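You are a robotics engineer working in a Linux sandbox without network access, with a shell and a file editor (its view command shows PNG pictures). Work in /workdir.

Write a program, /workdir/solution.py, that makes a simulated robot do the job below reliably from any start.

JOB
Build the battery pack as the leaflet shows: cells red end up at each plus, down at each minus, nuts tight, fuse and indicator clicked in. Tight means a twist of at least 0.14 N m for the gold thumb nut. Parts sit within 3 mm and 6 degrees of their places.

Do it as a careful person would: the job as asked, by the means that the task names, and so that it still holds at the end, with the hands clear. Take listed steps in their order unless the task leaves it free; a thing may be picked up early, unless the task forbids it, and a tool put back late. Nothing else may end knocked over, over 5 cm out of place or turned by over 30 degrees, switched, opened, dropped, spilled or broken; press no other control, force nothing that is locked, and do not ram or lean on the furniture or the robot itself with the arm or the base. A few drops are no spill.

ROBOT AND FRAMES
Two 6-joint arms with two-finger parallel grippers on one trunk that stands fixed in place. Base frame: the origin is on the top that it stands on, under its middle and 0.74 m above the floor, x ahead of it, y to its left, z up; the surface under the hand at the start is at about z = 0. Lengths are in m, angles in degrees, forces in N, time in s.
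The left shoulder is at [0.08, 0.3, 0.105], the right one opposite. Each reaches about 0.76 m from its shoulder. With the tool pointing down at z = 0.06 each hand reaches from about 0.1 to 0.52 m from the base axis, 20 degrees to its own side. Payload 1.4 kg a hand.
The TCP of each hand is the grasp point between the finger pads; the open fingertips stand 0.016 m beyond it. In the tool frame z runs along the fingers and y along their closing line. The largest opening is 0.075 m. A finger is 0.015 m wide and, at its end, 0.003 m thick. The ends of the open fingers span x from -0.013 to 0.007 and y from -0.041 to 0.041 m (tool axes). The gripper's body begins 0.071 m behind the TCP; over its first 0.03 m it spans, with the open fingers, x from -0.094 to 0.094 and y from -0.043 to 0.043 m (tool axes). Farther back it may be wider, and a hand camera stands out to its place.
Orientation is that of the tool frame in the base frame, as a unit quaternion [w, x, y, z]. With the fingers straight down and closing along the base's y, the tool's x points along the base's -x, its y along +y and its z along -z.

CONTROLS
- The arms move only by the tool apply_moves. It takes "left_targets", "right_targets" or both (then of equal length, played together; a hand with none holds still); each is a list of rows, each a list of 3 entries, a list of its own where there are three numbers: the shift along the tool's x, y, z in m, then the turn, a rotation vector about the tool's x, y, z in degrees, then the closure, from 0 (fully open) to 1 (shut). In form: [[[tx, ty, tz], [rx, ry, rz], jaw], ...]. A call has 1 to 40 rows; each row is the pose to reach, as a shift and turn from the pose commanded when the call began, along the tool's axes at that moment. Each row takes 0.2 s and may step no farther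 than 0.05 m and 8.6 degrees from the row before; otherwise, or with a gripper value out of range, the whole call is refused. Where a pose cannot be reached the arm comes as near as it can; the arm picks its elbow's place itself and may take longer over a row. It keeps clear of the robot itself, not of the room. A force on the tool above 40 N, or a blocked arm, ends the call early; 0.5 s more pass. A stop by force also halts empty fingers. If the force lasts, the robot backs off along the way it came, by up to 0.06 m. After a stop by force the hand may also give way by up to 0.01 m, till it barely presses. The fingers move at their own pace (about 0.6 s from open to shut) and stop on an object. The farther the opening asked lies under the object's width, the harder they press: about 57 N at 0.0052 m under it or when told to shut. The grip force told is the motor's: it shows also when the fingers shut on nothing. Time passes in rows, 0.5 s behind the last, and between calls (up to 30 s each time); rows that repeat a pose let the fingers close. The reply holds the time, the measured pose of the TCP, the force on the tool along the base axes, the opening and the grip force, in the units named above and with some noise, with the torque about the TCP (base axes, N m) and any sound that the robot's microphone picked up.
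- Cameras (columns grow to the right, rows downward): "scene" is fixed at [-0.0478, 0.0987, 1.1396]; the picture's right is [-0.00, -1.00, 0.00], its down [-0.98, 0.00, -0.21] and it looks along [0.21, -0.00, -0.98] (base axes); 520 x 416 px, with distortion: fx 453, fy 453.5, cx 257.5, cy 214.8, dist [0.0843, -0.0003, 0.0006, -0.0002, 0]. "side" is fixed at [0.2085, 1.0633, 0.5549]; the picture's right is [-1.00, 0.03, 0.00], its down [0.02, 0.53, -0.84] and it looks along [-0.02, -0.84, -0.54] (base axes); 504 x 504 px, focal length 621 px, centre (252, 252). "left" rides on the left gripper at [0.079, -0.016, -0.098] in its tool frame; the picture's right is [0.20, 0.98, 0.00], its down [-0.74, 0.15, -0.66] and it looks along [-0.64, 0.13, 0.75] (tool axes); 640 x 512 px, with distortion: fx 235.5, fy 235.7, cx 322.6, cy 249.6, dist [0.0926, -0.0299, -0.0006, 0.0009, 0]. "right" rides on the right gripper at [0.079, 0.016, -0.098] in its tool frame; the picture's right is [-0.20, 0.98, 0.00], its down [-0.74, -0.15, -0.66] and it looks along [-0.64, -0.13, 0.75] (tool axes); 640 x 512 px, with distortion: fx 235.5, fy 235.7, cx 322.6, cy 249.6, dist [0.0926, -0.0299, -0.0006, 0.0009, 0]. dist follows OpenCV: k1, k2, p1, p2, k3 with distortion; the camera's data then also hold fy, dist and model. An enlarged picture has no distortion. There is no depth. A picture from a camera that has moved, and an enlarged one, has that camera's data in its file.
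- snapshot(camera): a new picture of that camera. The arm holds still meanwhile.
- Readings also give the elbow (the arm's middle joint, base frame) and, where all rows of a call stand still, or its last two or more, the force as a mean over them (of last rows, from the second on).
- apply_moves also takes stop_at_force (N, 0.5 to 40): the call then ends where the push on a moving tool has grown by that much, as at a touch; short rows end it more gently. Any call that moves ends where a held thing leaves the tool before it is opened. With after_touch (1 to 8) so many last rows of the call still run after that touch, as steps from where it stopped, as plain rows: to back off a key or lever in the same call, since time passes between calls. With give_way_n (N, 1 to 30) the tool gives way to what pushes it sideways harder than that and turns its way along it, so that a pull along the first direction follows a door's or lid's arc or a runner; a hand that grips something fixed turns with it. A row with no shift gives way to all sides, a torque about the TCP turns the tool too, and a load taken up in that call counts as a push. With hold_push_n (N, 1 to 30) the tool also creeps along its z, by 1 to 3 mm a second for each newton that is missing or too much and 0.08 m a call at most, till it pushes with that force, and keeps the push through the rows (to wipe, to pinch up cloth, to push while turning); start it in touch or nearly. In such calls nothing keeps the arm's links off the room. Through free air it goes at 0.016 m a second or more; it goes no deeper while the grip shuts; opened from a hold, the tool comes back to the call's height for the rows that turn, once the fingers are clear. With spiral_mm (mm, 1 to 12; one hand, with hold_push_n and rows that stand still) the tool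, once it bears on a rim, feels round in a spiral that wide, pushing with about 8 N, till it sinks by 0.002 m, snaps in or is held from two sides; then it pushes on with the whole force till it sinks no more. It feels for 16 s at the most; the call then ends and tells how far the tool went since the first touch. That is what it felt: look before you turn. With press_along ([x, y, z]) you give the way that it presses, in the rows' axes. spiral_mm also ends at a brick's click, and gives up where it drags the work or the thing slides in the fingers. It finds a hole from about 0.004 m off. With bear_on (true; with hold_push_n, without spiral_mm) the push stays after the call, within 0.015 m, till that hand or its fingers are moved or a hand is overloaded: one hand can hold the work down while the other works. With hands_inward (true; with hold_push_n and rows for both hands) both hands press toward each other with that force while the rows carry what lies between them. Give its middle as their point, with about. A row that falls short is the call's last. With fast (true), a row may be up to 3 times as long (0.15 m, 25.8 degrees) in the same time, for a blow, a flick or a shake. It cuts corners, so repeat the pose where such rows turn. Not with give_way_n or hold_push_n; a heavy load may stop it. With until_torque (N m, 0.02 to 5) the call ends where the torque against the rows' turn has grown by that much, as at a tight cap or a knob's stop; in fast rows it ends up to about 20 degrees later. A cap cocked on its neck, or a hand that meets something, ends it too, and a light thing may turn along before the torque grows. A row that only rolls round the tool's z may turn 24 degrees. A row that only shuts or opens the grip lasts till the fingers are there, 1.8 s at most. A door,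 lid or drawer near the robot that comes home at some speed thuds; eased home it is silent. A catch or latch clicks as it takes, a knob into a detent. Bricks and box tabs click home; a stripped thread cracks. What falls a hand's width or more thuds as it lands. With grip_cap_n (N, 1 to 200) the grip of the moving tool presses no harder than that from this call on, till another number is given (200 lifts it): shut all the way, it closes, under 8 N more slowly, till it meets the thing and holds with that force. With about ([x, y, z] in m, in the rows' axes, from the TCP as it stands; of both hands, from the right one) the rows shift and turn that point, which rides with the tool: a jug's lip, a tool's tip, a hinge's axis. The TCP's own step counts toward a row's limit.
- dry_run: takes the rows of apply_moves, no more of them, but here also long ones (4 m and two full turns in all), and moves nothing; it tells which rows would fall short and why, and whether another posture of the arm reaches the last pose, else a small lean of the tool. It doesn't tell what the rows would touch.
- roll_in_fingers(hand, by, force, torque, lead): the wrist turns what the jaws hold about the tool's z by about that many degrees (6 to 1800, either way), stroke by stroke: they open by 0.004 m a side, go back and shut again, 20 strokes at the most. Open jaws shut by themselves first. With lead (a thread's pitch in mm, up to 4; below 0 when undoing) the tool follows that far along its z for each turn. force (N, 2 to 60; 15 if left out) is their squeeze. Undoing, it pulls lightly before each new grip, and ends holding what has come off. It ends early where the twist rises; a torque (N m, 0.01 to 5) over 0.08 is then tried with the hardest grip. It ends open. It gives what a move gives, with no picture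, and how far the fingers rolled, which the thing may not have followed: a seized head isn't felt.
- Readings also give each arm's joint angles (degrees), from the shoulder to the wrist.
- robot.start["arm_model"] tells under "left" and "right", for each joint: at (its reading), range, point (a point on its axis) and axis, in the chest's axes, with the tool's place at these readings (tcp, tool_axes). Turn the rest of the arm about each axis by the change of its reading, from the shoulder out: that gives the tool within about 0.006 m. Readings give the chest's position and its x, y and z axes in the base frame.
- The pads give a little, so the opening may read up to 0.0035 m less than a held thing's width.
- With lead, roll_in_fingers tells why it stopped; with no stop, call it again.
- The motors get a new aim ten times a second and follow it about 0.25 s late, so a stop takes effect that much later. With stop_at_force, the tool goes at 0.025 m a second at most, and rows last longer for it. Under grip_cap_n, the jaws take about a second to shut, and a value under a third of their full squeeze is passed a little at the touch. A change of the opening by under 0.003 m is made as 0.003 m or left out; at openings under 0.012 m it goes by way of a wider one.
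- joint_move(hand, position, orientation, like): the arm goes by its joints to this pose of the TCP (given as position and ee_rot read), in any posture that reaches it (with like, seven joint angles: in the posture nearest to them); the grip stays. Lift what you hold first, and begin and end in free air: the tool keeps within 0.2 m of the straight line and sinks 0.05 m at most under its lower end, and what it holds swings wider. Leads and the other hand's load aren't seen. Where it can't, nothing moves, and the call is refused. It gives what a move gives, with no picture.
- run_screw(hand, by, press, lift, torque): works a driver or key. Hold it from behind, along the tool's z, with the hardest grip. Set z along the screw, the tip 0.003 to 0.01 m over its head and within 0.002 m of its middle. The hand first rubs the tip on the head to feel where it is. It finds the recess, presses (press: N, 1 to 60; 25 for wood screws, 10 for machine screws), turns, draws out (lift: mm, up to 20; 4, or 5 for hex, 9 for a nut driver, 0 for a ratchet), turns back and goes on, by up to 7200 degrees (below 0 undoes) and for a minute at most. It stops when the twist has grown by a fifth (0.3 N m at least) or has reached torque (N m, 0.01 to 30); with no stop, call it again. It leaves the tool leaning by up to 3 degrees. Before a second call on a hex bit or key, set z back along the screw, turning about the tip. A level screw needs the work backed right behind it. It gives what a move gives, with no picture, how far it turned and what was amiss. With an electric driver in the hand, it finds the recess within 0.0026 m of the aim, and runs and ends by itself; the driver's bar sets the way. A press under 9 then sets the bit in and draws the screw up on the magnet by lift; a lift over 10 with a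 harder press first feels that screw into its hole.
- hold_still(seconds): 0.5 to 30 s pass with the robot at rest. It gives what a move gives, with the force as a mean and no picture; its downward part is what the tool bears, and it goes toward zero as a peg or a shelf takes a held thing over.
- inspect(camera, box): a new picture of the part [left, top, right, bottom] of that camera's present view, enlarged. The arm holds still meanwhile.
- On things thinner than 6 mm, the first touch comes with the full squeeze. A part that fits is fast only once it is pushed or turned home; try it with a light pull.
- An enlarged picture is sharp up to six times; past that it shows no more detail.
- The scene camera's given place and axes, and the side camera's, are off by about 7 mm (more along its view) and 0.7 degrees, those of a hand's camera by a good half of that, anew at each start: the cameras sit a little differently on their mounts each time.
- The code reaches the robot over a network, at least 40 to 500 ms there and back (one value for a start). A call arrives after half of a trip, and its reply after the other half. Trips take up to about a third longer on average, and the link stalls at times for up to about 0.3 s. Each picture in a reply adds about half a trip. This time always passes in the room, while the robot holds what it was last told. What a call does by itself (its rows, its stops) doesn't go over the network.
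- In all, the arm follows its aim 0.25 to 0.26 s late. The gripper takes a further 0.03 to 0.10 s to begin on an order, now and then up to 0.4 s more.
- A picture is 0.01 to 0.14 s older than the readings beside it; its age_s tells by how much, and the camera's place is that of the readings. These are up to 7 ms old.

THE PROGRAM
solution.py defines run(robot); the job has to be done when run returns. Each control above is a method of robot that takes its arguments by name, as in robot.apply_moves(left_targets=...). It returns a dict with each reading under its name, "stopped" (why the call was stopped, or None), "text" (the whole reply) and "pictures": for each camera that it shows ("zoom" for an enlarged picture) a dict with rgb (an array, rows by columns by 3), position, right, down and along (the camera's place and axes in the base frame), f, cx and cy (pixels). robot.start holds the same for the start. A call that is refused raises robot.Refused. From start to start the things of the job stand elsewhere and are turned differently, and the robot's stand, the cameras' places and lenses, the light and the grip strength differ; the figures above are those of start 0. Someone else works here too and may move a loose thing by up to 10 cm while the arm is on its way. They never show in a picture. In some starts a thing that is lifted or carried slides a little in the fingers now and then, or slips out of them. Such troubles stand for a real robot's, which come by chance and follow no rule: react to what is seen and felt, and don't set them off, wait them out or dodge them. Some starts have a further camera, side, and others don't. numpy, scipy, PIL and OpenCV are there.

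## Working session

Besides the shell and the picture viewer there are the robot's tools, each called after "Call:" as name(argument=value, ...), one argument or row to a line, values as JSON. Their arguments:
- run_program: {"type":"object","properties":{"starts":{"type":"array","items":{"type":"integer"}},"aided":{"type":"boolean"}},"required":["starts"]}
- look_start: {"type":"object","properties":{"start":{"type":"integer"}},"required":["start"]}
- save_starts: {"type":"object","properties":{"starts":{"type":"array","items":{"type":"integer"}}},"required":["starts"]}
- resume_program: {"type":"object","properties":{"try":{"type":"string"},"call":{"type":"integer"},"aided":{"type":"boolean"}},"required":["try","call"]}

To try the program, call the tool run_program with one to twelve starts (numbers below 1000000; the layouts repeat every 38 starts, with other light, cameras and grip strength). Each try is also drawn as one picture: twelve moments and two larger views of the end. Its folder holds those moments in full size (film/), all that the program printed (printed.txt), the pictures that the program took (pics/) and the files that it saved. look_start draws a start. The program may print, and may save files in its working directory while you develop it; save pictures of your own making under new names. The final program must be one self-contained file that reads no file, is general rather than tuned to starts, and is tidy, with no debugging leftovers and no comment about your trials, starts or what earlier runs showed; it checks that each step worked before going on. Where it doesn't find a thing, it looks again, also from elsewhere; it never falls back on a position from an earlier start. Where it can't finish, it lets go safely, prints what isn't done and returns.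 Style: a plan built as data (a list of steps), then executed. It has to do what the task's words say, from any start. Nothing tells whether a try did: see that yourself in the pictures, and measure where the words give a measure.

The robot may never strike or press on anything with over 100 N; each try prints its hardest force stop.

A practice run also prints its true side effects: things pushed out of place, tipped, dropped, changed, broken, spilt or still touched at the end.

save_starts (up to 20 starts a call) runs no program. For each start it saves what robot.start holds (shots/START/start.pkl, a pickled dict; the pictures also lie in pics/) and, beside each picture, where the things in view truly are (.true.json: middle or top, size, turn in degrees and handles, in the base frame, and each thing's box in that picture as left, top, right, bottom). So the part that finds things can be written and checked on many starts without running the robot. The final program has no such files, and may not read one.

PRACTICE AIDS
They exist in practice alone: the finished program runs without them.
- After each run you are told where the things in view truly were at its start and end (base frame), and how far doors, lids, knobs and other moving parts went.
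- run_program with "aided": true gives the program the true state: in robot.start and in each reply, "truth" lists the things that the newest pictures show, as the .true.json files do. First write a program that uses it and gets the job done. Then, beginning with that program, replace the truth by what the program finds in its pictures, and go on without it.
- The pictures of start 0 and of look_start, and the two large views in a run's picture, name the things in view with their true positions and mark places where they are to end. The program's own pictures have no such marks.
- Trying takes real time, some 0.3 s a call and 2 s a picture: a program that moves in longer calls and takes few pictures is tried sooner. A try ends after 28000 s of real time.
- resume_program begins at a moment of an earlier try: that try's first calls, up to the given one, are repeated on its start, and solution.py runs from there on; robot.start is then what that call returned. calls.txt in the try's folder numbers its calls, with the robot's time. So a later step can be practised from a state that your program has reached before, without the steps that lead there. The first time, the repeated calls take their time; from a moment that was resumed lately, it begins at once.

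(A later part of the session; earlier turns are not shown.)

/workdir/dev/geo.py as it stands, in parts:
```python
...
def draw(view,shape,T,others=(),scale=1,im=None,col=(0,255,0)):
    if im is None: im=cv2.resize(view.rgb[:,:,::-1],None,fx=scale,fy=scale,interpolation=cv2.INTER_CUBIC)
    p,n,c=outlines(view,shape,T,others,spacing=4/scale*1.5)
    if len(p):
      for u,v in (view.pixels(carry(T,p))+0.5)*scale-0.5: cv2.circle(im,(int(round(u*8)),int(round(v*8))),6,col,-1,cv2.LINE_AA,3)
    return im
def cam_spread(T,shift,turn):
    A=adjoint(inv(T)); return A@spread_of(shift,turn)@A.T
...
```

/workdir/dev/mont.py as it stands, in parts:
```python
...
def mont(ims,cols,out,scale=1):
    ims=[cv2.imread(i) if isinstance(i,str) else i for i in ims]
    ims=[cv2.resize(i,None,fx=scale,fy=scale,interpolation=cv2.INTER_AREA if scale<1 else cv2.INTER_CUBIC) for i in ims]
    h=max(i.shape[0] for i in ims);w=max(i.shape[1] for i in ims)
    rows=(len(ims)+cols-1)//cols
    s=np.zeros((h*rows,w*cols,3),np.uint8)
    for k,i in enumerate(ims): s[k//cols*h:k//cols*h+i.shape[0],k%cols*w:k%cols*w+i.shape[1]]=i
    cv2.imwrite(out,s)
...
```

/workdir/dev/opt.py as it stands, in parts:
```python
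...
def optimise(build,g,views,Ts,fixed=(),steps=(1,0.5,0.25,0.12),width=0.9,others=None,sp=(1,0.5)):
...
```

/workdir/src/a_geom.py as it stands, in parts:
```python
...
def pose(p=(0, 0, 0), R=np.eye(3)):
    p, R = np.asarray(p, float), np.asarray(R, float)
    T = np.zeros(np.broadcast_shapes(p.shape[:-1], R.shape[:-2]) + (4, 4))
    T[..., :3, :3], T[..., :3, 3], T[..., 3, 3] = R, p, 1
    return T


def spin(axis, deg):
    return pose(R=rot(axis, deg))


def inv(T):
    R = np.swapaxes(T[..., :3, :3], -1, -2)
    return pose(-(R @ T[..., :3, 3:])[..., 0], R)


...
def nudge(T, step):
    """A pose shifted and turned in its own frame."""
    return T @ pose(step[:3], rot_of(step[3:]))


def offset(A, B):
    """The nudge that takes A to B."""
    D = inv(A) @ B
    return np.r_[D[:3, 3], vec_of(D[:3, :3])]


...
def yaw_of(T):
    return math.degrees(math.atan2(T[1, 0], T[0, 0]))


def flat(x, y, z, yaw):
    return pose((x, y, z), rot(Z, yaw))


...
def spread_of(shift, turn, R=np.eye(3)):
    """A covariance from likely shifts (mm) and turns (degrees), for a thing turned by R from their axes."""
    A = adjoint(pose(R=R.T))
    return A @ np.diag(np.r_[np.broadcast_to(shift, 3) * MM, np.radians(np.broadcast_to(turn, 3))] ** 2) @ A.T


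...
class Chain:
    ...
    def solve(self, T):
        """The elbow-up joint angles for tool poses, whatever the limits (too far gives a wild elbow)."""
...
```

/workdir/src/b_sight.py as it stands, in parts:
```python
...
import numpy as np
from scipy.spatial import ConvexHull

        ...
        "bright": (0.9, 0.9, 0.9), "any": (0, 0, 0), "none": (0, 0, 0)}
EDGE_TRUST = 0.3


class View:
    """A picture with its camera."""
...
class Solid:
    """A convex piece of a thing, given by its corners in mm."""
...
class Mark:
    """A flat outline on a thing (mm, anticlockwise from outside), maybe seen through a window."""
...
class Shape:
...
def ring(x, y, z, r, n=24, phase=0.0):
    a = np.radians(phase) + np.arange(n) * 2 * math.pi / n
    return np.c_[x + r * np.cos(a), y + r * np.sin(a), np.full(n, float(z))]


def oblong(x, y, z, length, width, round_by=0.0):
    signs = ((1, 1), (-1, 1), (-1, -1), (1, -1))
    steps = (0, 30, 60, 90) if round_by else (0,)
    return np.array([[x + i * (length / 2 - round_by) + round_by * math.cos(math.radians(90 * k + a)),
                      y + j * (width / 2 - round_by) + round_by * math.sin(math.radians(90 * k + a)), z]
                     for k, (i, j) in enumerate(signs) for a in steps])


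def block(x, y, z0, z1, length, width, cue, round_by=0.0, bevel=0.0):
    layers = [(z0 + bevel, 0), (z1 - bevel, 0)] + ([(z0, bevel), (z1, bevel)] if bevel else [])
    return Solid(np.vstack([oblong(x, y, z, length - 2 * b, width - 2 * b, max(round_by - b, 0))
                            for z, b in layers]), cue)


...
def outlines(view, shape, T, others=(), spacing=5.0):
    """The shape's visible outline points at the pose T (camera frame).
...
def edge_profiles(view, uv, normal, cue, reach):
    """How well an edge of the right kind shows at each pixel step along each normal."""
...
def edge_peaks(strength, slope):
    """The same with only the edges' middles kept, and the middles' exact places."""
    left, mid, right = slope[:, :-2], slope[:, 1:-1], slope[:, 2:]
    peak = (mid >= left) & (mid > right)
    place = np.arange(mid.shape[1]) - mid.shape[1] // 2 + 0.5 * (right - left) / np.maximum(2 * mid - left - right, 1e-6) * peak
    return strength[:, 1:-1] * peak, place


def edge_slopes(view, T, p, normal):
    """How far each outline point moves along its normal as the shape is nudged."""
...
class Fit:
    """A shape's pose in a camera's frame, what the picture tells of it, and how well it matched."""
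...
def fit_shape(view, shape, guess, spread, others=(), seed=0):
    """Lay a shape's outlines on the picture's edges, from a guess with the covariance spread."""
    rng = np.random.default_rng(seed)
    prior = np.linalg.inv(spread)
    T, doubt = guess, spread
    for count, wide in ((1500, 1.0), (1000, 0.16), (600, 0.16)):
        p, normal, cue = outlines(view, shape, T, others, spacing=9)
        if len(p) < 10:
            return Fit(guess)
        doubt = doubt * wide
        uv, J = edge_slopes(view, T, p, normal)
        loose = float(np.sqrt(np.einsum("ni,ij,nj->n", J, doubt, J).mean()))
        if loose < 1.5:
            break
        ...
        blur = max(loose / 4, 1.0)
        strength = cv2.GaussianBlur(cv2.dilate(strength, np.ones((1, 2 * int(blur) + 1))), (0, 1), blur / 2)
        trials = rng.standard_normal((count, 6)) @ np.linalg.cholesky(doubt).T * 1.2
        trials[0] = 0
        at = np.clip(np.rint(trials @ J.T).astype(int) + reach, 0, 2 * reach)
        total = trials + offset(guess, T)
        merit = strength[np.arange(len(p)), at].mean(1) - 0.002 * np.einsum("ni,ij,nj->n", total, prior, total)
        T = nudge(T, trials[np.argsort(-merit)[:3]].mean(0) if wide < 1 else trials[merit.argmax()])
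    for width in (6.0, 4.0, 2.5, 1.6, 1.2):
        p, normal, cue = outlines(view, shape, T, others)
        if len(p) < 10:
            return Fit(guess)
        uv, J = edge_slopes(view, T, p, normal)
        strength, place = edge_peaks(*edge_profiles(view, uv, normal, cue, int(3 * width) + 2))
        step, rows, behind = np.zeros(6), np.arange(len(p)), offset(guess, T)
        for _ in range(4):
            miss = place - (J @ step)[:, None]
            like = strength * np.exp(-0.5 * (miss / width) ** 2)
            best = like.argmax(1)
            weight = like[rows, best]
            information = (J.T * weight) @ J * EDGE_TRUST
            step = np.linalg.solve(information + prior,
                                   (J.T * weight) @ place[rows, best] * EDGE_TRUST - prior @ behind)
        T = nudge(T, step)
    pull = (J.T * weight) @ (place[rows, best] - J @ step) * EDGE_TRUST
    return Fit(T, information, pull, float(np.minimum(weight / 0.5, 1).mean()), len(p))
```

```bash
cd /workdir; cat dev/xlib.py; cat dev/rect.py; cat dev/mont.py; cat solution.py
```

```text
import sys,pickle,time
sys.path.insert(0,'/workdir/src')
from a_geom import *
np.set_printoptions(precision=4,suppress=True,linewidth=160)
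def read_pose(r,h):
    w,x,y,z=r[h+'_ee_rot']
    return pose(r[h+'_position'],Rotation.from_quat([x,y,z,w]).as_matrix())
def quat(T):
    x,y,z,w=Rotation.from_matrix(T[:3,:3]).as_quat(); return [w,x,y,z]
class XA:
    def __init__(s,robot,h,log):
        s.robot=robot;s.h=h;s.log=log
        st=pickle.load(open('/workdir/shots/0/start.pkl','rb'))
        s.c=Chain(st['arm_model'][h],np.array(st['chest position']))
        s.r=robot.start; s.cmd=read_pose(s.r,h); s.jaw=0
    @property
    def T(s): return read_pose(s.r,s.h)
    @property
    def q(s): return np.delete(s.r[s.h+'_joint angles'],2)
    def note(s,tag):
        s.log.append(dict(tag=tag,h=s.h,cmd=s.cmd.copy(),r={k:v for k,v in s.r.items() if k!='pictures'}))
    def jm(s,T):
        s.r=s.robot.joint_move(hand=s.h,position=T[:3,3].tolist(),orientation=quat(T)); s.cmd=T; s.note('jm'); return s.r
    def rows(s,Ts,tag='',**kw):
        rows=[]
        for T in Ts:
            D=inv(s.cmd)@T
            rows.append([D[:3,3].tolist(),np.degrees(vec_of(D[:3,:3])).tolist(),s.jaw])
        s.r=s.robot.apply_moves(**{s.h+'_targets':rows},**kw); s.cmd=Ts[-1]; s.note(tag)
        if s.r['stopped']: print('STOP',s.r['stopped'])
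        for k in s.r:
            if 'reach' in k: print(k,s.r[k])
        return s.r
    def line(s,T,step=0.03,hold=0,tag='',**kw):
        d,a=gap(s.cmd,T); n=max(1,math.ceil(max(d/step,a/7)))
        Ts=[blend(s.cmd,T,(i+1)/n) for i in range(n)]+[T]*hold
        while Ts: s.rows(Ts[:40],tag,**kw); Ts=Ts[40:]
        return s.r
    def go(s,T,tag=''):
        q0=s.c.solve(s.cmd);q1=s.c.solve(T)
        assert s.c.room(q1)>0,(q1,T)
        n=1
        while True:
            Ts=[s.c.tool(q0+(q1-q0)*i/n) for i in range(n+1)]
            if all(gap(a,b)[0]<0.04 and gap(a,b)[1]<8 for a,b in zip(Ts,Ts[1:])): break
            n+=1
        Ts=Ts[1:]
        while Ts: s.rows(Ts[:40],tag); Ts=Ts[40:]
    def snap(s,name,box=None,cam=None):
        cam=cam or s.h
        r=s.robot.snapshot(camera=cam) if box is None else s.robot.inspect(camera=cam,box=[int(b) for b in box])
        p=r['pictures'][cam if box is None else 'zoom']
        s.log.append(dict(tag='pic',name=name,h=s.h,cam=cam,pic=p,cmd=s.cmd.copy(),r={k:v for k,v in s.r.items() if k!='pictures'},truth=r.get('truth'),keys=list(r)))
        cv2.imwrite(name+'.png',p['rgb'][:,:,::-1]); return p
CAM={'left':pose((0.079,-0.016,-0.098),np.array([[0.20,0.98,0],[-0.74,0.15,-0.66],[-0.64,0.13,0.75]]).T),
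     'right':pose((0.079,0.016,-0.098),np.array([[-0.20,0.98,0],[-0.74,-0.15,-0.66],[-0.64,-0.13,0.75]]).T)}
def project(p,pts):
    R=np.array([p['right'],p['down'],p['along']]); c=(np.atleast_2d(pts)-p['position'])@R.T
    return c[:,:2]/c[:,2:]*p['f']+[p['cx'],p['cy']]
def cam_pic(T,h):
    C=T@CAM[h]
    return dict(position=C[:3,3],right=C[:3,0],down=C[:3,1],along=C[:3,2],f=235.5,cx=322.6,cy=249.6)
BODY=np.array([[x,y,z] for x in(-0.094,0.094) for y in(-0.043,0.043) for z in(-0.071,-0.1)]+[[0,0.04,0.016],[0,-0.04,0.016],[0.11,0,-0.1]])
def box_pts(t):
    T=flat(*t['centre'],t['yaw']); s=np.array(t['size'])/2
    if t['tilt']>5: s=np.ones(3)*s.max()
    return carry(T,[[i*s[0],j*s[1],k*s[2]] for i in(-1,1) for j in(-1,1) for k in(-1,1)])
def zoom_box(p,pts,m=8):
    uv=project(p,pts); c=(uv-[p['cx'],p['cy']])/p['f']; r2=(c**2).sum(1,keepdims=True)
    uv=c*(1+0.0926*r2-0.0299*r2**2)*p['f']+[p['cx'],p['cy']]
    lo=np.maximum(uv.min(0)-m,0);hi=np.minimum(uv.max(0)+m,[639,511]); return [*lo,*hi]
def rand_view(a,pts,rng,zmin,dmax,dmin=0.1,vmax=330):
    c=pts.mean(0)
    for _ in range(200000):
        R=rot([*rng.normal(size=2),0],rng.uniform(0,40))@rot(Z,rng.uniform(-180,180))@DOWN
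        p=np.array([*(c[:2]+rng.uniform(-.15,.15,2)),rng.uniform(zmin,zmin+0.08)])
        T=pose(p,R)
        if p[0]>0.42 or carry(T,BODY)[:,2].min()<zmin-0.016: continue
        if np.hypot(*(p[:2]-a.c.foot))<0.17: continue
        pc=cam_pic(T,a.h)
        if not dmin<np.linalg.norm(pc['position']-c)<dmax or ((pts-pc['position'])@pc['along']).min()<0.04: continue
        uv=project(pc,pts)
        if uv[:,0].min()<90 or uv[:,0].max()>550 or uv[:,1].min()<35 or uv[:,1].max()>vmax: continue
        if a.c.room(a.c.solve(T))>3: return T
    raise Exception('no view')
def safe_go(a,T,z=0.135):
    q0=a.c.solve(a.cmd);q1=a.c.solve(T)
    low=min(carry(a.c.tool(q0+(q1-q0)*s),BODY)[:,2].min() for s in np.linspace(0,1,20))
    if low<0.105:
        for q,TT in((q0,a.cmd),(q1,T)):
            q=q.copy()
            while carry(a.c.tool(q),BODY)[:,2].min()<z+0.03: q[1]-=1;q[2]-=0.5
            a.go(a.c.tool(q))
    a.go(T)
from geo import *
from xlib import read_pose
def rectify(v,T,ax,ay,rx,ry,s,grid=10):
    xs=np.arange(rx[0],rx[1],1/s);ys=np.arange(ry[0],ry[1],1/s)
    gx,gy=np.meshgrid(xs,ys)
    P=carry(T,(gx.reshape(-1,1)*ax+gy.reshape(-1,1)*ay)*1e-3)
    uv=v.project(P).reshape(*gx.shape,2).astype(np.float32)
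    im=cv2.remap(v.rgb[:,:,::-1],uv[...,0],uv[...,1],cv2.INTER_CUBIC)
    im=(255*(im/255.)**0.7).astype(np.uint8); o=im.copy()
    for x in range(int(np.ceil(rx[0]/grid))*grid,rx[1],grid):
        cv2.line(o,(int((x-rx[0])*s),0),(int((x-rx[0])*s),9999),(0,255,255) if x else (0,0,255),1)
    for y in range(int(np.ceil(ry[0]/grid))*grid,ry[1],grid):
        cv2.line(o,(0,int((y-ry[0])*s)),(9999,int((y-ry[0])*s)),(0,255,255) if y else (0,0,255),1)
    im=cv2.addWeighted(im,0.65,o,0.35,0)
    for x in range(int(np.ceil(rx[0]/grid))*grid,rx[1],grid*2): cv2.putText(im,str(x),(int((x-rx[0])*s),10),0,0.35,(255,0,0),1)
    for y in range(int(np.ceil(ry[0]/grid))*grid,ry[1],grid*2): cv2.putText(im,str(y),(0,int((y-ry[0])*s)),0,0.35,(255,0,0),1)
    return im
if __name__=='__main__':
    log={e['name']:e for e in pickle.load(open('runs/009_start0/log.pkl','rb')) if e['tag']=='pic'}
    ims=[]
    for n,ax,rx,ry,s in(('g90_1',X,(-100,30),(-90,30),5),('g0_0',Y,(-70,70),(-90,30),5),('w-90_0',X,(-130,130),(-230,30),2.4),('w0_0',Y,(-130,130),(-230,30),2.4)):
        e=log[n];v=View(e['pic']);T=read_pose(e['r'],'left')
        ims.append(rectify(v,T,ax,Z,rx,ry,s,10 if s>3 else 20))
    mont(ims,2,'view/a.png')
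import sys,cv2,numpy as np
def mont(ims,cols,out,scale=1):
    ims=[cv2.imread(i) if isinstance(i,str) else i for i in ims]
    ims=[cv2.resize(i,None,fx=scale,fy=scale,interpolation=cv2.INTER_AREA if scale<1 else cv2.INTER_CUBIC) for i in ims]
    h=max(i.shape[0] for i in ims);w=max(i.shape[1] for i in ims)
    rows=(len(ims)+cols-1)//cols
    s=np.zeros((h*rows,w*cols,3),np.uint8)
    for k,i in enumerate(ims): s[k//cols*h:k//cols*h+i.shape[0],k%cols*w:k%cols*w+i.shape[1]]=i
    cv2.imwrite(out,s)
if __name__=='__main__':
    mont(sys.argv[4:],int(sys.argv[2]),sys.argv[1],float(sys.argv[3]))
import sys; sys.path.insert(0,'/workdir/dev')
from xlib import *
def run(robot):
    log=[]; rng=np.random.default_rng(1)
    a=XA(robot,'right',log)
    T0=pose((0.30,-0.22,0.125),DOWN)
    a.jm(T0)
    res={}
    try:
      for rep in range(7):
        for mode in('int1','int.6','dither','hold','slow'):
            T=pose(T0[:3,3]+rng.uniform(-1,1,3)*[0.05,0.05,0.01],rot(Z,rng.uniform(-60,60))@DOWN)
            a.line(T,tag=mode+'0'); err=lambda:(a.T[:3,3]-T[:3,3])*1000
            es=[err()]
            if mode.startswith('int'):
                for i in range(4):
                    a.rows([blend(a.cmd,T@inv(a.T)@a.cmd,float(mode[3:]))],tag=mode); es.append(err())
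            elif mode=='dither':
                for k in range(2):
                    q=a.c.solve(a.cmd)
                    a.rows([a.c.tool(q+np.array([1,1,-1,1,1,1])*s) for s in(0.9,-0.8,0.7,-0.6,0.5,-0.4,0.3,-0.2,0)],tag=mode); es.append(err())
            elif mode=='hold':
                for i in range(3): a.rows([a.cmd]*(1,4,8)[i],tag=mode); es.append(err())
            else:
                T=shifted(T,[0,0,-0.012]); a.line(T,step=0.0015,tag=mode); es.append(err())
                T=shifted(T,[0,0,-0.004]); a.line(T,step=0.001,tag=mode); es.append(err())
            res.setdefault(mode,[]).append(es)
    finally:
        pickle.dump(log,open('log.pkl','wb'))
    np.set_printoptions(precision=2)
    for m,es in res.items():
        es=np.array(es); print(m,'mean',es.mean(0).round(1).tolist(),'\n    std',es.std(0).round(1).tolist())
```

View /workdir/start0/pics/000_scene.png

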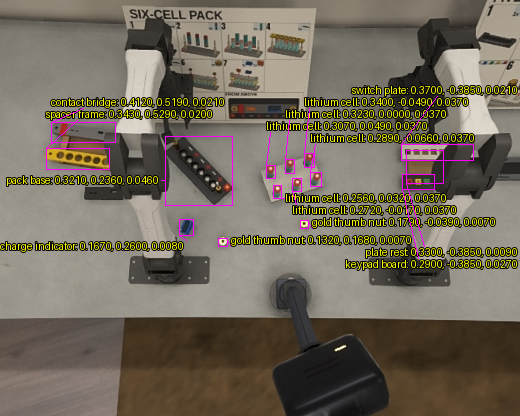

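```bash
cd /workdir; ls shots/0 shots/0/pics; cat shots/0/pics/000_scene.true.json | head -c 5000; echo; python3 -c "
import pickle
g=pickle.load(open('dev/g_base.pkl','rb'));print(g)
log=pickle.load(open('runs/007_start0/log.pkl','rb'));print([e['name'] for e in log if e['tag']=='pic'])
log=pickle.load(open('runs/009_start0/log.pkl','rb'));print([e['name'] for e in log if e['tag']=='pic'])
"; cat dev/survey2.py; cat dev/armfit4.py
```

```text
shots/0:
pics
start.pkl

shots/0/pics:
000_left.json
000_left.png
000_left.true.json
000_right.json
000_right.png
000_right.true.json
000_scene.json
000_scene.png
000_scene.true.json
000_side.json
000_side.png
000_side.true.json
{"time_s": 0.0, "things": [{"name": "pack base", "centre": [0.321, 0.236, 0.046], "size": [0.196, 0.068, 0.092], "yaw": 44.0, "tilt": 0, "foot_top_z": [0.0, 0.092], "box": [165, 136, 232, 205]}, {"name": "lithium cell", "centre": [0.256, 0.032, 0.037], "size": [0.018, 0.018, 0.065], "yaw": -71.0, "tilt": 0, "foot_top_z": [0.004, 0.069], "box": [273, 185, 281, 198]}, {"name": "lithium cell", "centre": [0.272, -0.017, 0.037], "size": [0.018, 0.018, 0.065], "yaw": -71.0, "tilt": 0, "foot_top_z": [0.004, 0.069], "box": [292, 178, 301, 191]}, {"name": "lithium cell", "centre": [0.289, -0.066, 0.037], "size": [0.018, 0.018, 0.065], "yaw": -71.0, "tilt": 0, "foot_top_z": [0.004, 0.069], "box": [310, 172, 321, 186]}, {"name": "lithium cell", "centre": [0.307, 0.049, 0.037], "size": [0.018, 0.018, 0.065], "yaw": -71.0, "tilt": 0, "foot_top_z": [0.004, 0.069], "box": [266, 165, 275, 178]}, {"name": "lithium cell", "centre": [0.323, 0.0, 0.037], "size": [0.018, 0.018, 0.065], "yaw": -71.0, "tilt": 0, "foot_top_z": [0.004, 0.069], "box": [285, 159, 294, 173]}, {"name": "lithium cell", "centre": [0.34, -0.049, 0.037],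 "size": [0.018, 0.018, 0.065], "yaw": -71.0, "tilt": 0, "foot_top_z": [0.004, 0.069], "box": [304, 153, 314, 167]}, {"name": "spacer frame", "centre": [0.343, 0.529, 0.02], "size": [0.184, 0.03, 0.008], "yaw": -98.0, "tilt": 0, "foot_top_z": [0.016, 0.024], "box": [46, 148, 109, 169]}, {"name": "contact bridge", "centre": [0.412, 0.519, 0.021], "size": [0.184, 0.03, 0.01], "yaw": -98.0, "tilt": 0, "foot_top_z": [0.016, 0.026], "box": [51, 122, 115, 142]}, {"name": "gold thumb nut", "centre": [0.132, 0.168, 0.007], "size": [0.021, 0.021, 0.013], "yaw": 106.0, "tilt": 0, "foot_top_z": [0.0, 0.013], "box": [218, 238, 227, 246]}, {"name": "gold thumb nut", "centre": [0.179, -0.039, 0.007], "size": [0.021, 0.021, 0.013], "yaw": 81.0, "tilt": 0, "foot_top_z": [0.0, 0.013], "box": [300, 220, 308, 228]}, {"name": "plug-in fuse", "centre": [0.184, 0.363, 0.005], "size": [0.026, 0.01, 0.024], "yaw": -141.0, "tilt": 88, "foot_top_z": [-0.001, 0.01]}, {"name": "charge indicator", "centre": [0.167, 0.26, 0.008], "size": [0.036, 0.022, 0.02], "yaw": 158.0, "tilt": 23, "foot_top_z": [-0.006, 0.021], "box": [179, 219, 193, 235]}, {"name": "switch plate", "centre": [0.37, -0.385, 0.021], "size": [0.18, 0.04, 0.005], "yaw": -90.0, "tilt": 0, "foot_top_z": [0.018, 0.023], "box": [401, 144, 473, 160]}, {"name": "plate rest", "centre": [0.33, -0.385, 0.009], "size": [0.14, 0.11, 0.018], "yaw": -90.0, "tilt": 0, "foot_top_z": [0.0, 0.018], "box": [406, 150, 443, 183]}, {"name": "keypad board", "centre": [0.29, -0.385, 0.027], "size": [0.18, 0.04, 0.018], "yaw": -90.0, "tilt": 0, "foot_top_z": [0.018, 0.036], "box": [402, 174, 434, 189]}]}
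{'pz': 5.24, 'pr': 5.24, 'pb': 0.74, 'bl': 140.12, 'bw': 27.63, 'bz': 18, 'pitch': 23, 'disc': 5.12, 'dz': 5.38, 'mouth': 9.6, 'mz': 18, 'sx': 82, 'hexr': 6.0, 'hexz': 45.37, 'sr': 3, 'my': -24.12, 'ml': 12.5, 'mw': 3.13, 'nl': 12.38, 'nw': 3.25, 'tx': -87.86000000000001, 'ty': -22.149999999999995, 'tl': 15.579999999999993, 'tz': 15.25, 'td': 3.4800000000000004, 'ph': 0.0, 'tip': 0.0}
['base00', 'base01', 'base02', 'base03', 'base04', 'base05', 'base06', 'base07', 'base08', 'base09', 'base10', 'base11', 'base12', 'base13', 'base14', 'base15', 'base16', 'base17', 'base18', 'base19', 'base20', 'base21', 'base22', 'base23', 'base24', 'base25', 'base26', 'base27', 'base28', 'base29', 'frame00', 'frame01', 'frame02', 'frame03', 'frame04', 'bridge00', 'bridge01', 'bridge02', 'bridge03', 'bridge04', 'bridge05', 'fuse00', 'fuse01', 'fuse02', 'fuse03', 'fuse04', 'indicator05']
['g0_0', 'w0_0', 'g0_1', 'g45_0', 'w45_0', 'g90_0', 'w90_0', 'g90_1', 'g-45_0', 'w-45_0', 'g-90_0', 'w-90_0', 'h0', 'f0', 'h0.3', 'f0.3', 'h0.6', 'f0.6', 'h0.75', 'f0.75', 'h1', 'f1']
import json,pickle,sys,numpy as np,cv2
W=400;H=260
sheet=np.full((H*8,W*5,3),255,np.uint8)
col={'pack base':(0,0,0),'lithium cell':(160,160,0),'spacer frame':(0,200,230),'contact bridge':(120,120,120),'gold thumb nut':(0,140,200),'plug-in fuse':(0,80,255),'charge indicator':(255,0,0)}
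for s in range(40):
    d=pickle.load(open(f'shots/{s}/start.pkl','rb'))
    t=json.load(open(f'shots/{s}/pics/000_scene.true.json'))['things']
    ox,oy=(s%5)*W,(s//5)*H
    def P(x,y): return (int(ox+W/2-y*220),int(oy+H-60-x*220))
    cv2.rectangle(sheet,(ox,oy),(ox+W,oy+H),(200,200,200))
    cv2.putText(sheet,str(s)+(' side' if 'side' in d['pictures'] else ''),(ox+5,oy+20),0,0.6,(0,0,0),1)
    for h in('left','right'):
        p=d['arm_model'][h]['point'][0]; cv2.circle(sheet,P(p[0],p[1]),8,(0,0,255),1)
        q=d[h+'_position']; cv2.line(sheet,P(p[0],p[1]),P(q[0],q[1]),(200,200,255),1)
    for x in t:
        c=np.array(x['centre'][:2]);a=np.radians(x['yaw']);u=np.array([np.cos(a),np.sin(a)]);v=np.array([-u[1],u[0]])
        pts=[P(*(c+u*x['size'][0]/2*i+v*x['size'][1]/2*j)) for i,j in((1,1),(1,-1),(-1,-1),(-1,1))]
        if x['name'] in col: cv2.fillPoly(sheet,[np.array(pts)],col[x['name']])
        else: cv2.polylines(sheet,[np.array(pts)],True,(0,150,0))
        if x['name']=='pack base': cv2.circle(sheet,P(*(c+u*0.09)),3,(0,0,255),-1)
    names={}
    for x in t: names[x['name']]=names.get(x['name'],0)+1
    g=lambda n:[x for x in t if x['name']==n]
    print(s,'side' in d['pictures'],'base',g('pack base')[0]['centre'][:2],g('pack base')[0]['yaw'],'cells',[(int(x['tilt'])) for x in g('lithium cell')],'fuse',[(x['tilt'],x['centre'][2]) for x in g('plug-in fuse')],'ind',[(x['tilt'],x['centre'][2]) for x in g('charge indicator')],'nut',[x['tilt'] for x in g('gold thumb nut')], d['left_position'][:2],d['right_position'][:2],set(x['tilt'] for x in g('spacer frame')+g('contact bridge')))
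cv2.imwrite('view/layouts.png',sheet)
exec(open('dev/armfit3.py').read().split('import copy')[0])
def run(use):
    def res(x,raw=False):
        out=[]
        for (q,T,I,sg,sc),tau in zip(data,TAU):
            ex=x[36]*sg*np.eye(6)[0]+('comp' in use)*x[24:30]*tau
            A=c.tool(q+x[:6]+ex); 
            if 'sep' in use: A[:3,3]=c.tool(q+x[18:24]+ex)[:3,3]
            if 'rotw' in use: A[:3,:3]=rot_of(x[15:18]/57.3)@A[:3,:3]
            if 'shift' in use: A[:3,3]+=x[12:15]/1000
            if 'mount' in use: A=pose((0.06,0.3,0))@pose(x[30:33]/1000,rot_of(x[33:36]/57.3))@pose((-0.06,-0.3,0))@A
            C=A@nudge(M0,x[6:12]/U)
            B=flat(0.321+x[37]/1000,0.236+x[38]/1000,0,44+x[39])
            out.append(offset(C@T,B)*U)
        out=np.array(out)
        if raw: return out
        return np.r_[(out/[.3,.3,.3,.1,.1,.1]).ravel(),x[:6]/3,x[6:9]/4,x[9:12]/0.5,x[12:15]/20,x[15:30]/3,x[30:33]/20,x[33:37]/3,x[37:]/0.3]
    r=least_squares(res,np.zeros(40));x=r.x
    print(use,'cost %.0f'%r.cost,'rms',res(x,True).std(0),'\n off',x[:6],'cam',x[6:12],'\n shift',x[12:15],'rotw',x[15:18],'sep',x[18:24],'\n comp',x[24:30],'mount',x[30:36],x[36:])
    return res(x,True)
for use in(['sep'],['shift'],['shift','comp'],['rotw','shift'],['rotw','shift','comp'],['sep','shift'],['sep','shift','rotw'],['mount'],['mount','comp']): o=run(use)
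```

```bash
cd /workdir; python3 - <<'E'
import json,pickle,numpy as np
for s in range(38):
    t=json.load(open(f'shots/{s}/pics/000_scene.true.json'))['things']
    g=lambda n:[x for x in t if x['name']==n]
    f=lambda x:'(%d,%d)'%(x['centre'][0]*1000,x['centre'][1]*1000)
    fy=lambda x:'(%d,%d;%d)'%(x['centre'][0]*1000,x['centre'][1]*1000,x['yaw'])
    c=np.array([x['centre'][:2] for x in g('lithium cell')])*1000
    print(s,'B',fy(g('pack base')[0]),'cells x%d..%d y%d..%d'%(c[:,0].min(),c[:,0].max(),c[:,1].min(),c[:,1].max()),'S',fy(g('spacer frame')[0]),'Br',fy(g('contact bridge')[0]),'N',*[f(x) for x in g('gold thumb nut')],'F',fy(g('plug-in fuse')[0]),'I',fy(g('charge indicator')[0]))
E
```

```text
0 B (321,236;44) cells x256..340 y-66..49 S (343,529;-98) Br (412,519;-98) N (132,168) (179,-39) F (184,363;-141) I (167,260;158)
1 B (248,64;57) cells x285..450 y-350..-138 S (338,285;-89) Br (408,287;-89) N (153,-95) (280,-238) F (259,351;-68) I (237,219;-108)
2 B (356,70;4) cells x268..413 y-217..-72 S (353,265;-98) Br (422,256;-98) N (261,-224) (123,-186) F (203,304;-86) I (159,135;114)
3 B (301,452;-28) cells x316..390 y215..327 S (316,742;-84) Br (386,750;-84) N (224,330) (226,126) F (138,683;108) I (100,603;-108)
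4 B (264,12;93) cells x353..446 y-242..-125 S (382,330;-100) Br (451,318;-100) N (186,5) (182,-107) F (234,372;91) I (308,294;-123)
5 B (312,-31;4) cells x365..449 y-332..-216 S (315,242;-89) Br (385,242;-89) N (91,-169) (289,-341) F (191,302;178) I (92,164;-146)
6 B (330,-52;-84) cells x296..445 y-389..-254 S (353,261;-122) Br (413,224;-122) N (263,-200) (130,-279) F (193,186;-175) I (132,180;135)
7 B (268,24;3) cells x344..409 y-165..-56 S (266,238;-99) Br (335,226;-99) N (202,-166) (255,-172) F (154,246;79) I (142,108;-84)
8 B (355,-228;-130) cells x201..491 y-592..-367 S (332,26;-88) Br (402,28;-88) N (176,-440) (123,-500) F (203,-75;-23) I (122,-42;169)
9 B (307,94;136) cells x281..347 y-212..-102 S (305,302;-94) Br (375,297;-94) N (89,-16) (49,-131) F (71,430;46) I (166,225;-73)
10 B (272,79;-44) cells x260..365 y-335..-97 S (380,282;-85) Br (450,289;-85) N (228,-103) (104,-166) F (239,391;-35) I (248,240;15)
11 B (335,-55;-76) cells x276..417 y-366..-199 S (337,223;-89) Br (407,224;-89) N (123,-121) (348,-208) F (241,255;136) I (157,177;-14)
12 B (363,-170;-55) cells x265..325 y-413..-306 S (360,57;-89) Br (430,58;-89) N (158,-191) (176,-329) F (198,47;-150) I (143,-29;92)
13 B (344,52;121) cells x318..411 y-285..-91 S (377,335;-101) Br (445,322;-101) N (186,-121) (134,-168) F (194,289;98) I (147,205;139)
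14 B (363,174;-70) cells x370..425 y-130..-26 S (380,432;-84) Br (449,439;-84) N (146,-8) (212,-44) F (158,327;143) I (186,206;-93)
15 B (337,39;-131) cells x344..404 y-219..-112 S (364,323;-98) Br (434,313;-98) N (277,-147) (162,-184) F (178,167;94) I (364,195;113)
16 B (258,107;-161) cells x307..389 y-134..-19 S (342,345;-80) Br (411,358;-80) N (120,26) (112,-80) F (160,341;138) I (273,218;113)
17 B (368,165;-86) cells x317..455 y-157..13 S (312,405;-96) Br (382,398;-96) N (251,-13) (174,3) F (151,376;40) I (287,180;32)
18 B (278,14;-174) cells x374..455 y-219..-104 S (375,226;-85) Br (445,231;-85) N (262,-84) (309,-106) F (169,165;-103) I (299,168;-43)
19 B (215,-5;-87) cells x231..306 y-310..-197 S (263,263;-92) Br (333,261;-92) N (78,-50) (64,-175) F (74,142;-55) I (145,217;-99)
20 B (294,45;-170) cells x259..381 y-260..-32 S (364,348;-108) Br (431,326;-108) N (340,-73) (270,-249) F (213,265;-111) I (336,160;-14)
21 B (270,81;102) cells x302..405 y-219..-103 S (367,175;-89) Br (437,176;-89) N (117,-49) (122,-177) F (158,320;-180) I (103,136;-52)
22 B (200,68;-156) cells x205..405 y-203..-99 S (291,252;-98) Br (360,242;-98) N (128,-128) (275,-136) F (120,209;-30) I (177,190;-83)
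23 B (355,-24;-109) cells x361..437 y-372..-258 S (362,232;-76) Br (429,249;-76) N (201,-222) (223,-304) F (101,172;175) I (251,-72;-92)
24 B (296,81;-35) cells x162..507 y-227..19 S (346,328;-78) Br (414,342;-78) N (197,-98) (132,-138) F (238,277;-99) I (200,231;-9)
25 B (293,27;-97) cells x295..372 y-256..-143 S (349,300;-105) Br (417,282;-105) N (125,44) (123,-105) F (136,301;-74) I (191,163;-157)
26 B (322,217;74) cells x370..444 y-55..58 S (349,461;-110) Br (415,438;-110) N (165,124) (317,21) F (155,398;39) I (213,346;144)
27 B (278,49;24) cells x328..391 y-213..-104 S (264,297;-90) Br (334,297;-90) N (305,-50) (219,-183) F (126,199;167) I (324,180;168)
28 B (301,49;-20) cells x310..405 y-219..-102 S (323,293;-91) Br (393,291;-91) N (148,14) (253,-107) F (157,337;-111) I (338,153;-20)
29 B (268,16;102) cells x290..378 y-351..-141 S (268,247;-99) Br (338,237;-99) N (244,-199) (238,-282) F (103,155;118) I (185,69;79)
30 B (330,632;3) cells x374..432 y229..388 S (341,840;-84) Br (411,848;-84) N (190,394) (364,399) F (195,811;-81) I (125,622;131)
31 B (181,8;-50) cells x242..328 y-353..-162 S (226,261;-89) Br (296,262;-89) N (171,-154) (94,-175) F (140,357;-51) I (114,157;-173)
32 B (229,158;8) cells x220..441 y-180..10 S (360,345;-106) Br (427,326;-106) N (290,-4) (218,-11) F (176,360;-95) I (159,244;-71)
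33 B (289,449;8) cells x322..407 y179..295 S (346,744;-101) Br (415,731;-101) N (245,329) (248,274) F (166,687;-155) I (79,603;-82)
34 B (308,-47;177) cells x308..401 y-271..-154 S (278,185;-86) Br (348,190;-86) N (124,-112) (185,-199) F (155,275;-157) I (133,118;138)
35 B (250,53;-152) cells x262..485 y-264..-10 S (343,316;-95) Br (412,310;-95) N (225,-69) (135,-217) F (203,201;39) I (276,171;-114)
36 B (310,38;36) cells x338..428 y-278..-161 S (326,283;-77) Br (394,299;-77) N (146,-97) (250,-245) F (214,364;102) I (207,218;17)
37 B (180,55;-99) cells x292..363 y-304..-26 S (368,209;-88) Br (438,212;-88) N (117,-92) (269,-224) F (158,351;109) I (157,202;-47)
```

```bash
cd /workdir; python3 dev/mont.py view/a.png 3 0.8 runs/009_start0/h0.png runs/009_start0/h0.6.png runs/009_start0/h1.png runs/009_start0/f0.png runs/009_start0/f0.6.png runs/009_start0/f1.png; python3 dev/mont.py view/b.png 3 0.8 runs/007_start0/frame01.png runs/007_start0/frame03.png runs/007_start0/bridge01.png runs/007_start0/bridge03.png runs/007_start0/fuse01.png runs/007_start0/indicator05.png
```

```text
(no output)
```

View /workdir/view/a.png

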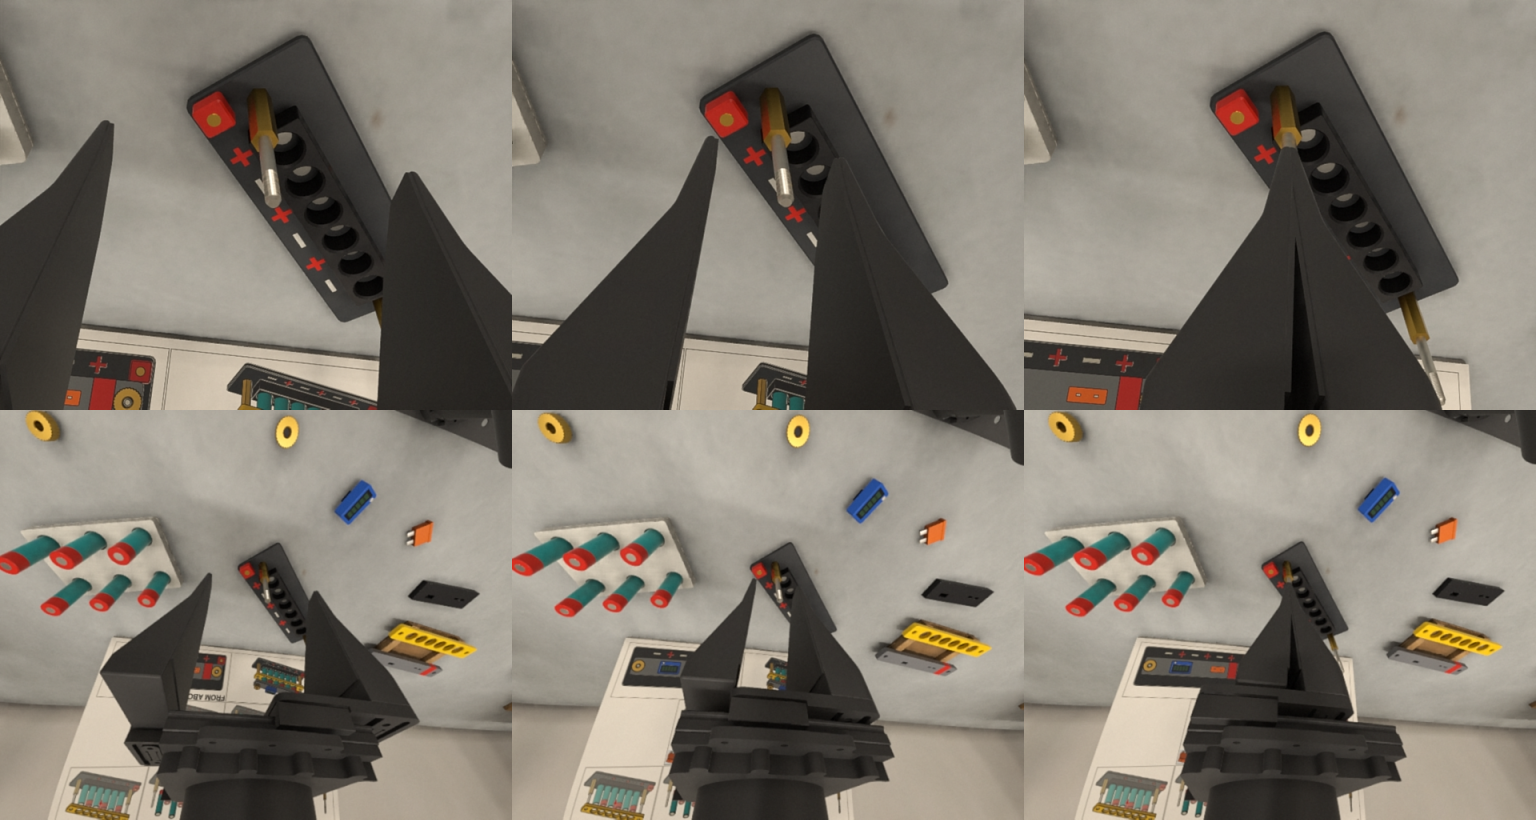

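View /workdir/view/b.png

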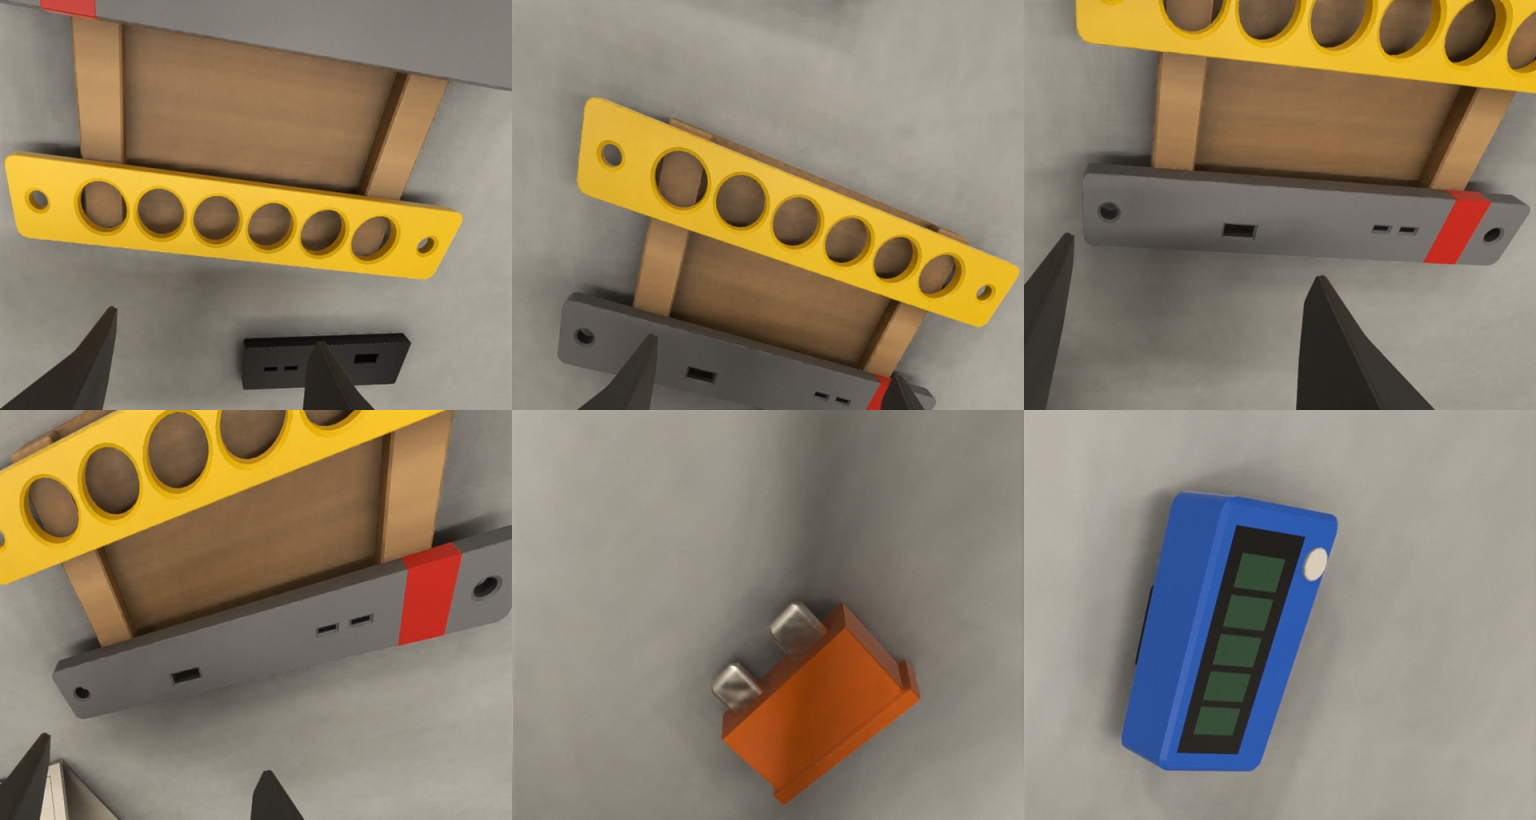

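```bash
cd /workdir; python3 - <<'E'
import re
s=open('src/b_sight.py').read()
old=s[s.index("    for width in (6.0, 4.0, 2.5, 1.6, 1.2):"):]
new='''    for width in (6.0, 4.0, 2.5, 1.6, 1.2):
        p, normal, cue = outlines(view, shape, T, others)
        if len(p) < 10:
            return Fit(guess)
        uv, J = edge_slopes(view, T, p, normal)
        J = np.c_[J, np.ones(len(J))]
        strength, place = edge_peaks(*edge_profiles(view, uv, normal, cue, int(3 * width) + 2))
        step, rows, behind = np.r_[np.zeros(6), swell], np.arange(len(p)), np.r_[offset(guess, T), 0]
        for _ in range(4):
            miss = place - (J @ step)[:, None]
            like = strength * np.exp(-0.5 * (miss / width) ** 2)
            best = like.argmax(1)
            weight = like[rows, best]
            information = (J.T * weight) @ J * EDGE_TRUST
            step = np.linalg.solve(information + swollen,
                                   (J.T * weight) @ place[rows, best] * EDGE_TRUST - swollen @ behind)
        T, swell = nudge(T, step[:6]), step[6]
    pull = (J.T * weight) @ (place[rows, best] - J @ step) * EDGE_TRUST
    share = information[:6, 6] / (information[6, 6] + swollen[6, 6])
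    return Fit(T, information[:6, :6] - np.outer(share, information[:6, 6]), pull[:6],
               float(np.minimum(weight / 0.5, 1).mean()), len(p))
'''
s=s.replace(old,new)
s=s.replace('''    T, doubt = guess, spread
''','''    swollen = block_diag(prior, EDGE_SWELL ** -2)
    T, doubt, swell = guess, spread, 0.0
''')
s=s.replace("EDGE_TRUST = 0.3\n","EDGE_TRUST = 0.3\nEDGE_SWELL = 0.6\n")
s=s.replace("from scipy.spatial import ConvexHull","from scipy.linalg import block_diag\nfrom scipy.spatial import ConvexHull")
open('src/b_sight.py','w').write(s)
E
cat > dev/geo2.py <<'E'
from opt import *
from xlib import read_pose
def G(g): return type('G',(),g)
SP=dict(l=184,w=30,h=8,r=3,b=0.5,cr=9.6,cc=1.2,cd=1.2,sr=3.4,sc=1.2,sd=1.2)
def spacer(g):
    g=G(g); xs=(np.arange(6)-2.5)*23
    M=[Mark(ring(x,0,0,g.cr),'hole',ring(x,0,g.h-g.cd,g.cr)) for x in xs]+[Mark(ring(x,0,0,g.sr),'hole',ring(x,0,g.h-g.sd,g.sr)) for x in(-82,82)]
    return Shape([block(0,0,0,g.h,g.l,g.w,'yellow',g.r,g.b)],M)
BR=dict(l=184,w=30,h=10,r=3,b=0.5,s0=-72,s1=-56,sr=4,fx=-36,fd=6,fl=7,fw=2.5,fy=0,ix=30,iy=3.5,il=10,iw=5,dz=0.5)
def bridge(g):
    g=G(g)
    M=[Mark(ring(x,0,g.h-g.dz,g.sr),'dark') for x in(-82,82)]+[Mark(oblong(g.fx+i*g.fd,g.fy,g.h-g.dz,g.fl,g.fw),'dark') for i in(-1,1)]
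    M+=[Mark(oblong(g.ix,g.iy,g.h-g.dz,g.il,g.iw),'dark')]
    return Shape([block(0,0,0,g.h,g.l,g.w,'any',g.r,g.b),block((g.s0+g.s1)/2,0,0,g.h+.1,g.s1-g.s0,g.w+.2,'red')],M)
FU=dict(l=24,w=8,z0=8,z1=24,rl=26,rw=10,rz=21.5,bl=6,bw=1.5,bx=6,br=1,b=0.3)
def fuse(g):
    g=G(g)
    S=[block(0,0,g.z0,g.rz,g.l,g.w,'orange'),block(0,0,g.rz,g.z1,g.rl,g.rw,'orange',0,g.b)]
    for i in(-1,1): S.append(Solid(np.vstack([oblong(i*g.bx,0,g.z0,g.bl,g.bw),oblong(i*g.bx,0,g.br,g.bl,g.bw),oblong(i*g.bx,0,0,g.bl-2*g.br,g.bw/2)]),'any'))
    return Shape(S)
FI=dict(a0=-4.5,b0=6.5,t0=2.7,z1=-4,a1=-22,b1=7,t1=6,z2=-40,a2=-50,b2=7,t2=20,toe=0.023,c0=0.5,c1=1,c2=1,zb=1.5,y0=0)
def fingers(g,width):
    g=G(g); S=[]
    for s in(-1,1):
        def lv(z,a,b,t,c): 
            y=width/2+g.y0+g.toe*(16-z); return [[a,s*y,z],[b,s*y,z],[b-c,s*(y+t),z],[a+t,s*(y+t),z]]
        S.append(Solid(lv(16,g.a0+g.zb,g.b0-g.zb,g.t0*0.8,g.c0)+lv(16-g.zb,g.a0,g.b0,g.t0,g.c0)+lv(g.z1,g.a1,g.b1,g.t1,g.c1),'dark'))
        S.append(Solid(lv(g.z1,g.a1,g.b1,g.t1,g.c1)+lv(g.z2,g.a2,g.b2,g.t2,g.c2),'dark'))
    return Shape(S)
if __name__=='__main__':
    log=[e for e in pickle.load(open('runs/007_start0/log.pkl','rb')) if e['tag']=='pic']
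    which=sys.argv[1]
    build,g,names,W={'spacer':(spacer,SP,('frame',),flat(.343,.529,.016,-98)),'bridge':(bridge,BR,('bridge',),flat(.412,.519,.016,-98)),'fuse':(fuse,FU,('fuse',),None)}[which]
    views=[View(e['pic']) for e in log if e['name'].startswith(names)]
    sh=build(g);Ts=[]
    for v in views:
        best=None
        cands=[W,W@spin(Z,180)] if W is not None else [flat(.184,.363,.005,y)@spin(X,88)@pose((0,0,-.012)) for y in range(0,360,30)]
        for Wc in cands:
            Gs=inv(v.pose)@Wc; f=fit_shape(v,sh,Gs,cam_spread(Gs,7,2.5)+(spread_of(0,8) if W is None else 0))
            if best is None or f.score>best.score: best=f;bw=Wc
        print(round(best.score,2),best.count,yaw_of(bw)); Ts.append(best.T)
    g,Ts=optimise(build,g,views,Ts,fixed={'spacer':('l','h'),'bridge':('l','h'),'fuse':('rl','z1')}[which],steps=(0.5,0.25,0.12))
    mont([draw(v,build(g),T) for v,T in zip(views,Ts)][:3],3,'view/%s.png'%which)
E
(timeout 500 python3 dev/geo2.py spacer > /tmp/s.txt 2>&1 &  timeout 500 python3 dev/geo2.py bridge >/tmp/b.txt 2>&1; timeout 200 python3 dev/geo2.py fuse > /tmp/f.txt 2>&1; wait); cat /tmp/s.txt /tmp/b.txt /tmp/f.txt; python3 dev/mont.py view/a.png 1 0.8 view/spacer.png view/bridge.png view/fuse.png
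```

```text
0.75 478 -98.0
0.97 474 82.0
0.98 470 -98.0
0.98 491 -98.0
0.92 427 82.0
0.5 222.0 {'l': 184, 'w': 30, 'h': 8, 'r': 4.0, 'b': 0.5, 'cr': 9.6, 'cc': 1.2, 'cd': 1.2, 'sr': 3.9, 'sc': 1.2, 'sd': 0.7}
0.25 247.4 {'l': 184, 'w': 30, 'h': 8, 'r': 4.25, 'b': 0.5, 'cr': 9.85, 'cc': 1.2, 'cd': 0.7, 'sr': 3.9, 'sc': 1.2, 'sd': 0.7}
0.12 251.6 {'l': 184, 'w': 30.12, 'h': 8, 'r': 4.37, 'b': 0.5, 'cr': 9.85, 'cc': 1.2, 'cd': 0.7, 'sr': 3.9, 'sc': 1.2, 'sd': 0.7}
0.85 344 -98.0
0.85 337 -98.0
0.88 366 -98.0
0.77 358 -98.0
0.88 367 -98.0
0.87 368 -98.0
0.5 157.8 {'l': 184, 'w': 30, 'h': 10, 'r': 4.0, 'b': 0.5, 's0': -72, 's1': -56.5, 'sr': 4.5, 'fx': -36, 'fd': 6, 'fl': 6.5, 'fw': 2.0, 'fy': 0, 'ix': 32.0, 'iy': 3.5, 'il': 10.0, 'iw': 4.5, 'dz': 0.0}
0.25 162.4 {'l': 184, 'w': 30, 'h': 10, 'r': 4.0, 'b': 0.5, 's0': -71.75, 's1': -56.25, 'sr': 4.5, 'fx': -35.75, 'fd': 6, 'fl': 6.5, 'fw': 2.0, 'fy': -0.25, 'ix': 31.5, 'iy': 3.5, 'il': 10.25, 'iw': 4.0, 'dz': 0.25}
0.12 168.5 {'l': 184, 'w': 29.88, 'h': 10, 'r': 4.0, 'b': 0.38, 's0': -71.63, 's1': -56.13, 'sr': 4.5, 'fx': -35.39, 'fd': 6, 'fl': 6.5, 'fw': 2.24, 'fy': -0.25, 'ix': 31.86, 'iy': 3.5, 'il': 10.25, 'iw': 4.12, 'dz': 0.25}
0.81 251 -120.00000000000004
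0.68 200 -150.0
0.53 228 -150.0
0.69 218 -150.0
0.61 198 -150.0
0.5 -2.6 {'l': 23.5, 'w': 8.5, 'z0': 7.0, 'z1': 24, 'rl': 26, 'rw': 9.5, 'rz': 21.5, 'bl': 5.0, 'bw': 0.5, 'bx': 6, 'br': 1.5, 'b': 0.3}
0.25 35.8 {'l': 23.25, 'w': 9.25, 'z0': 7.0, 'z1': 24, 'rl': 26, 'rw': 10.0, 'rz': 21.25, 'bl': 5.0, 'bw': 0.75, 'bx': 6, 'br': 0.75, 'b': 0.3}
0.12 51.4 {'l': 23.25, 'w': 9.37, 'z0': 7.0, 'z1': 24, 'rl': 26, 'rw': 10.0, 'rz': 21.25, 'bl': 4.88, 'bw': 0.75, 'bx': 6, 'br': 0.51, 'b': 0.3}
```

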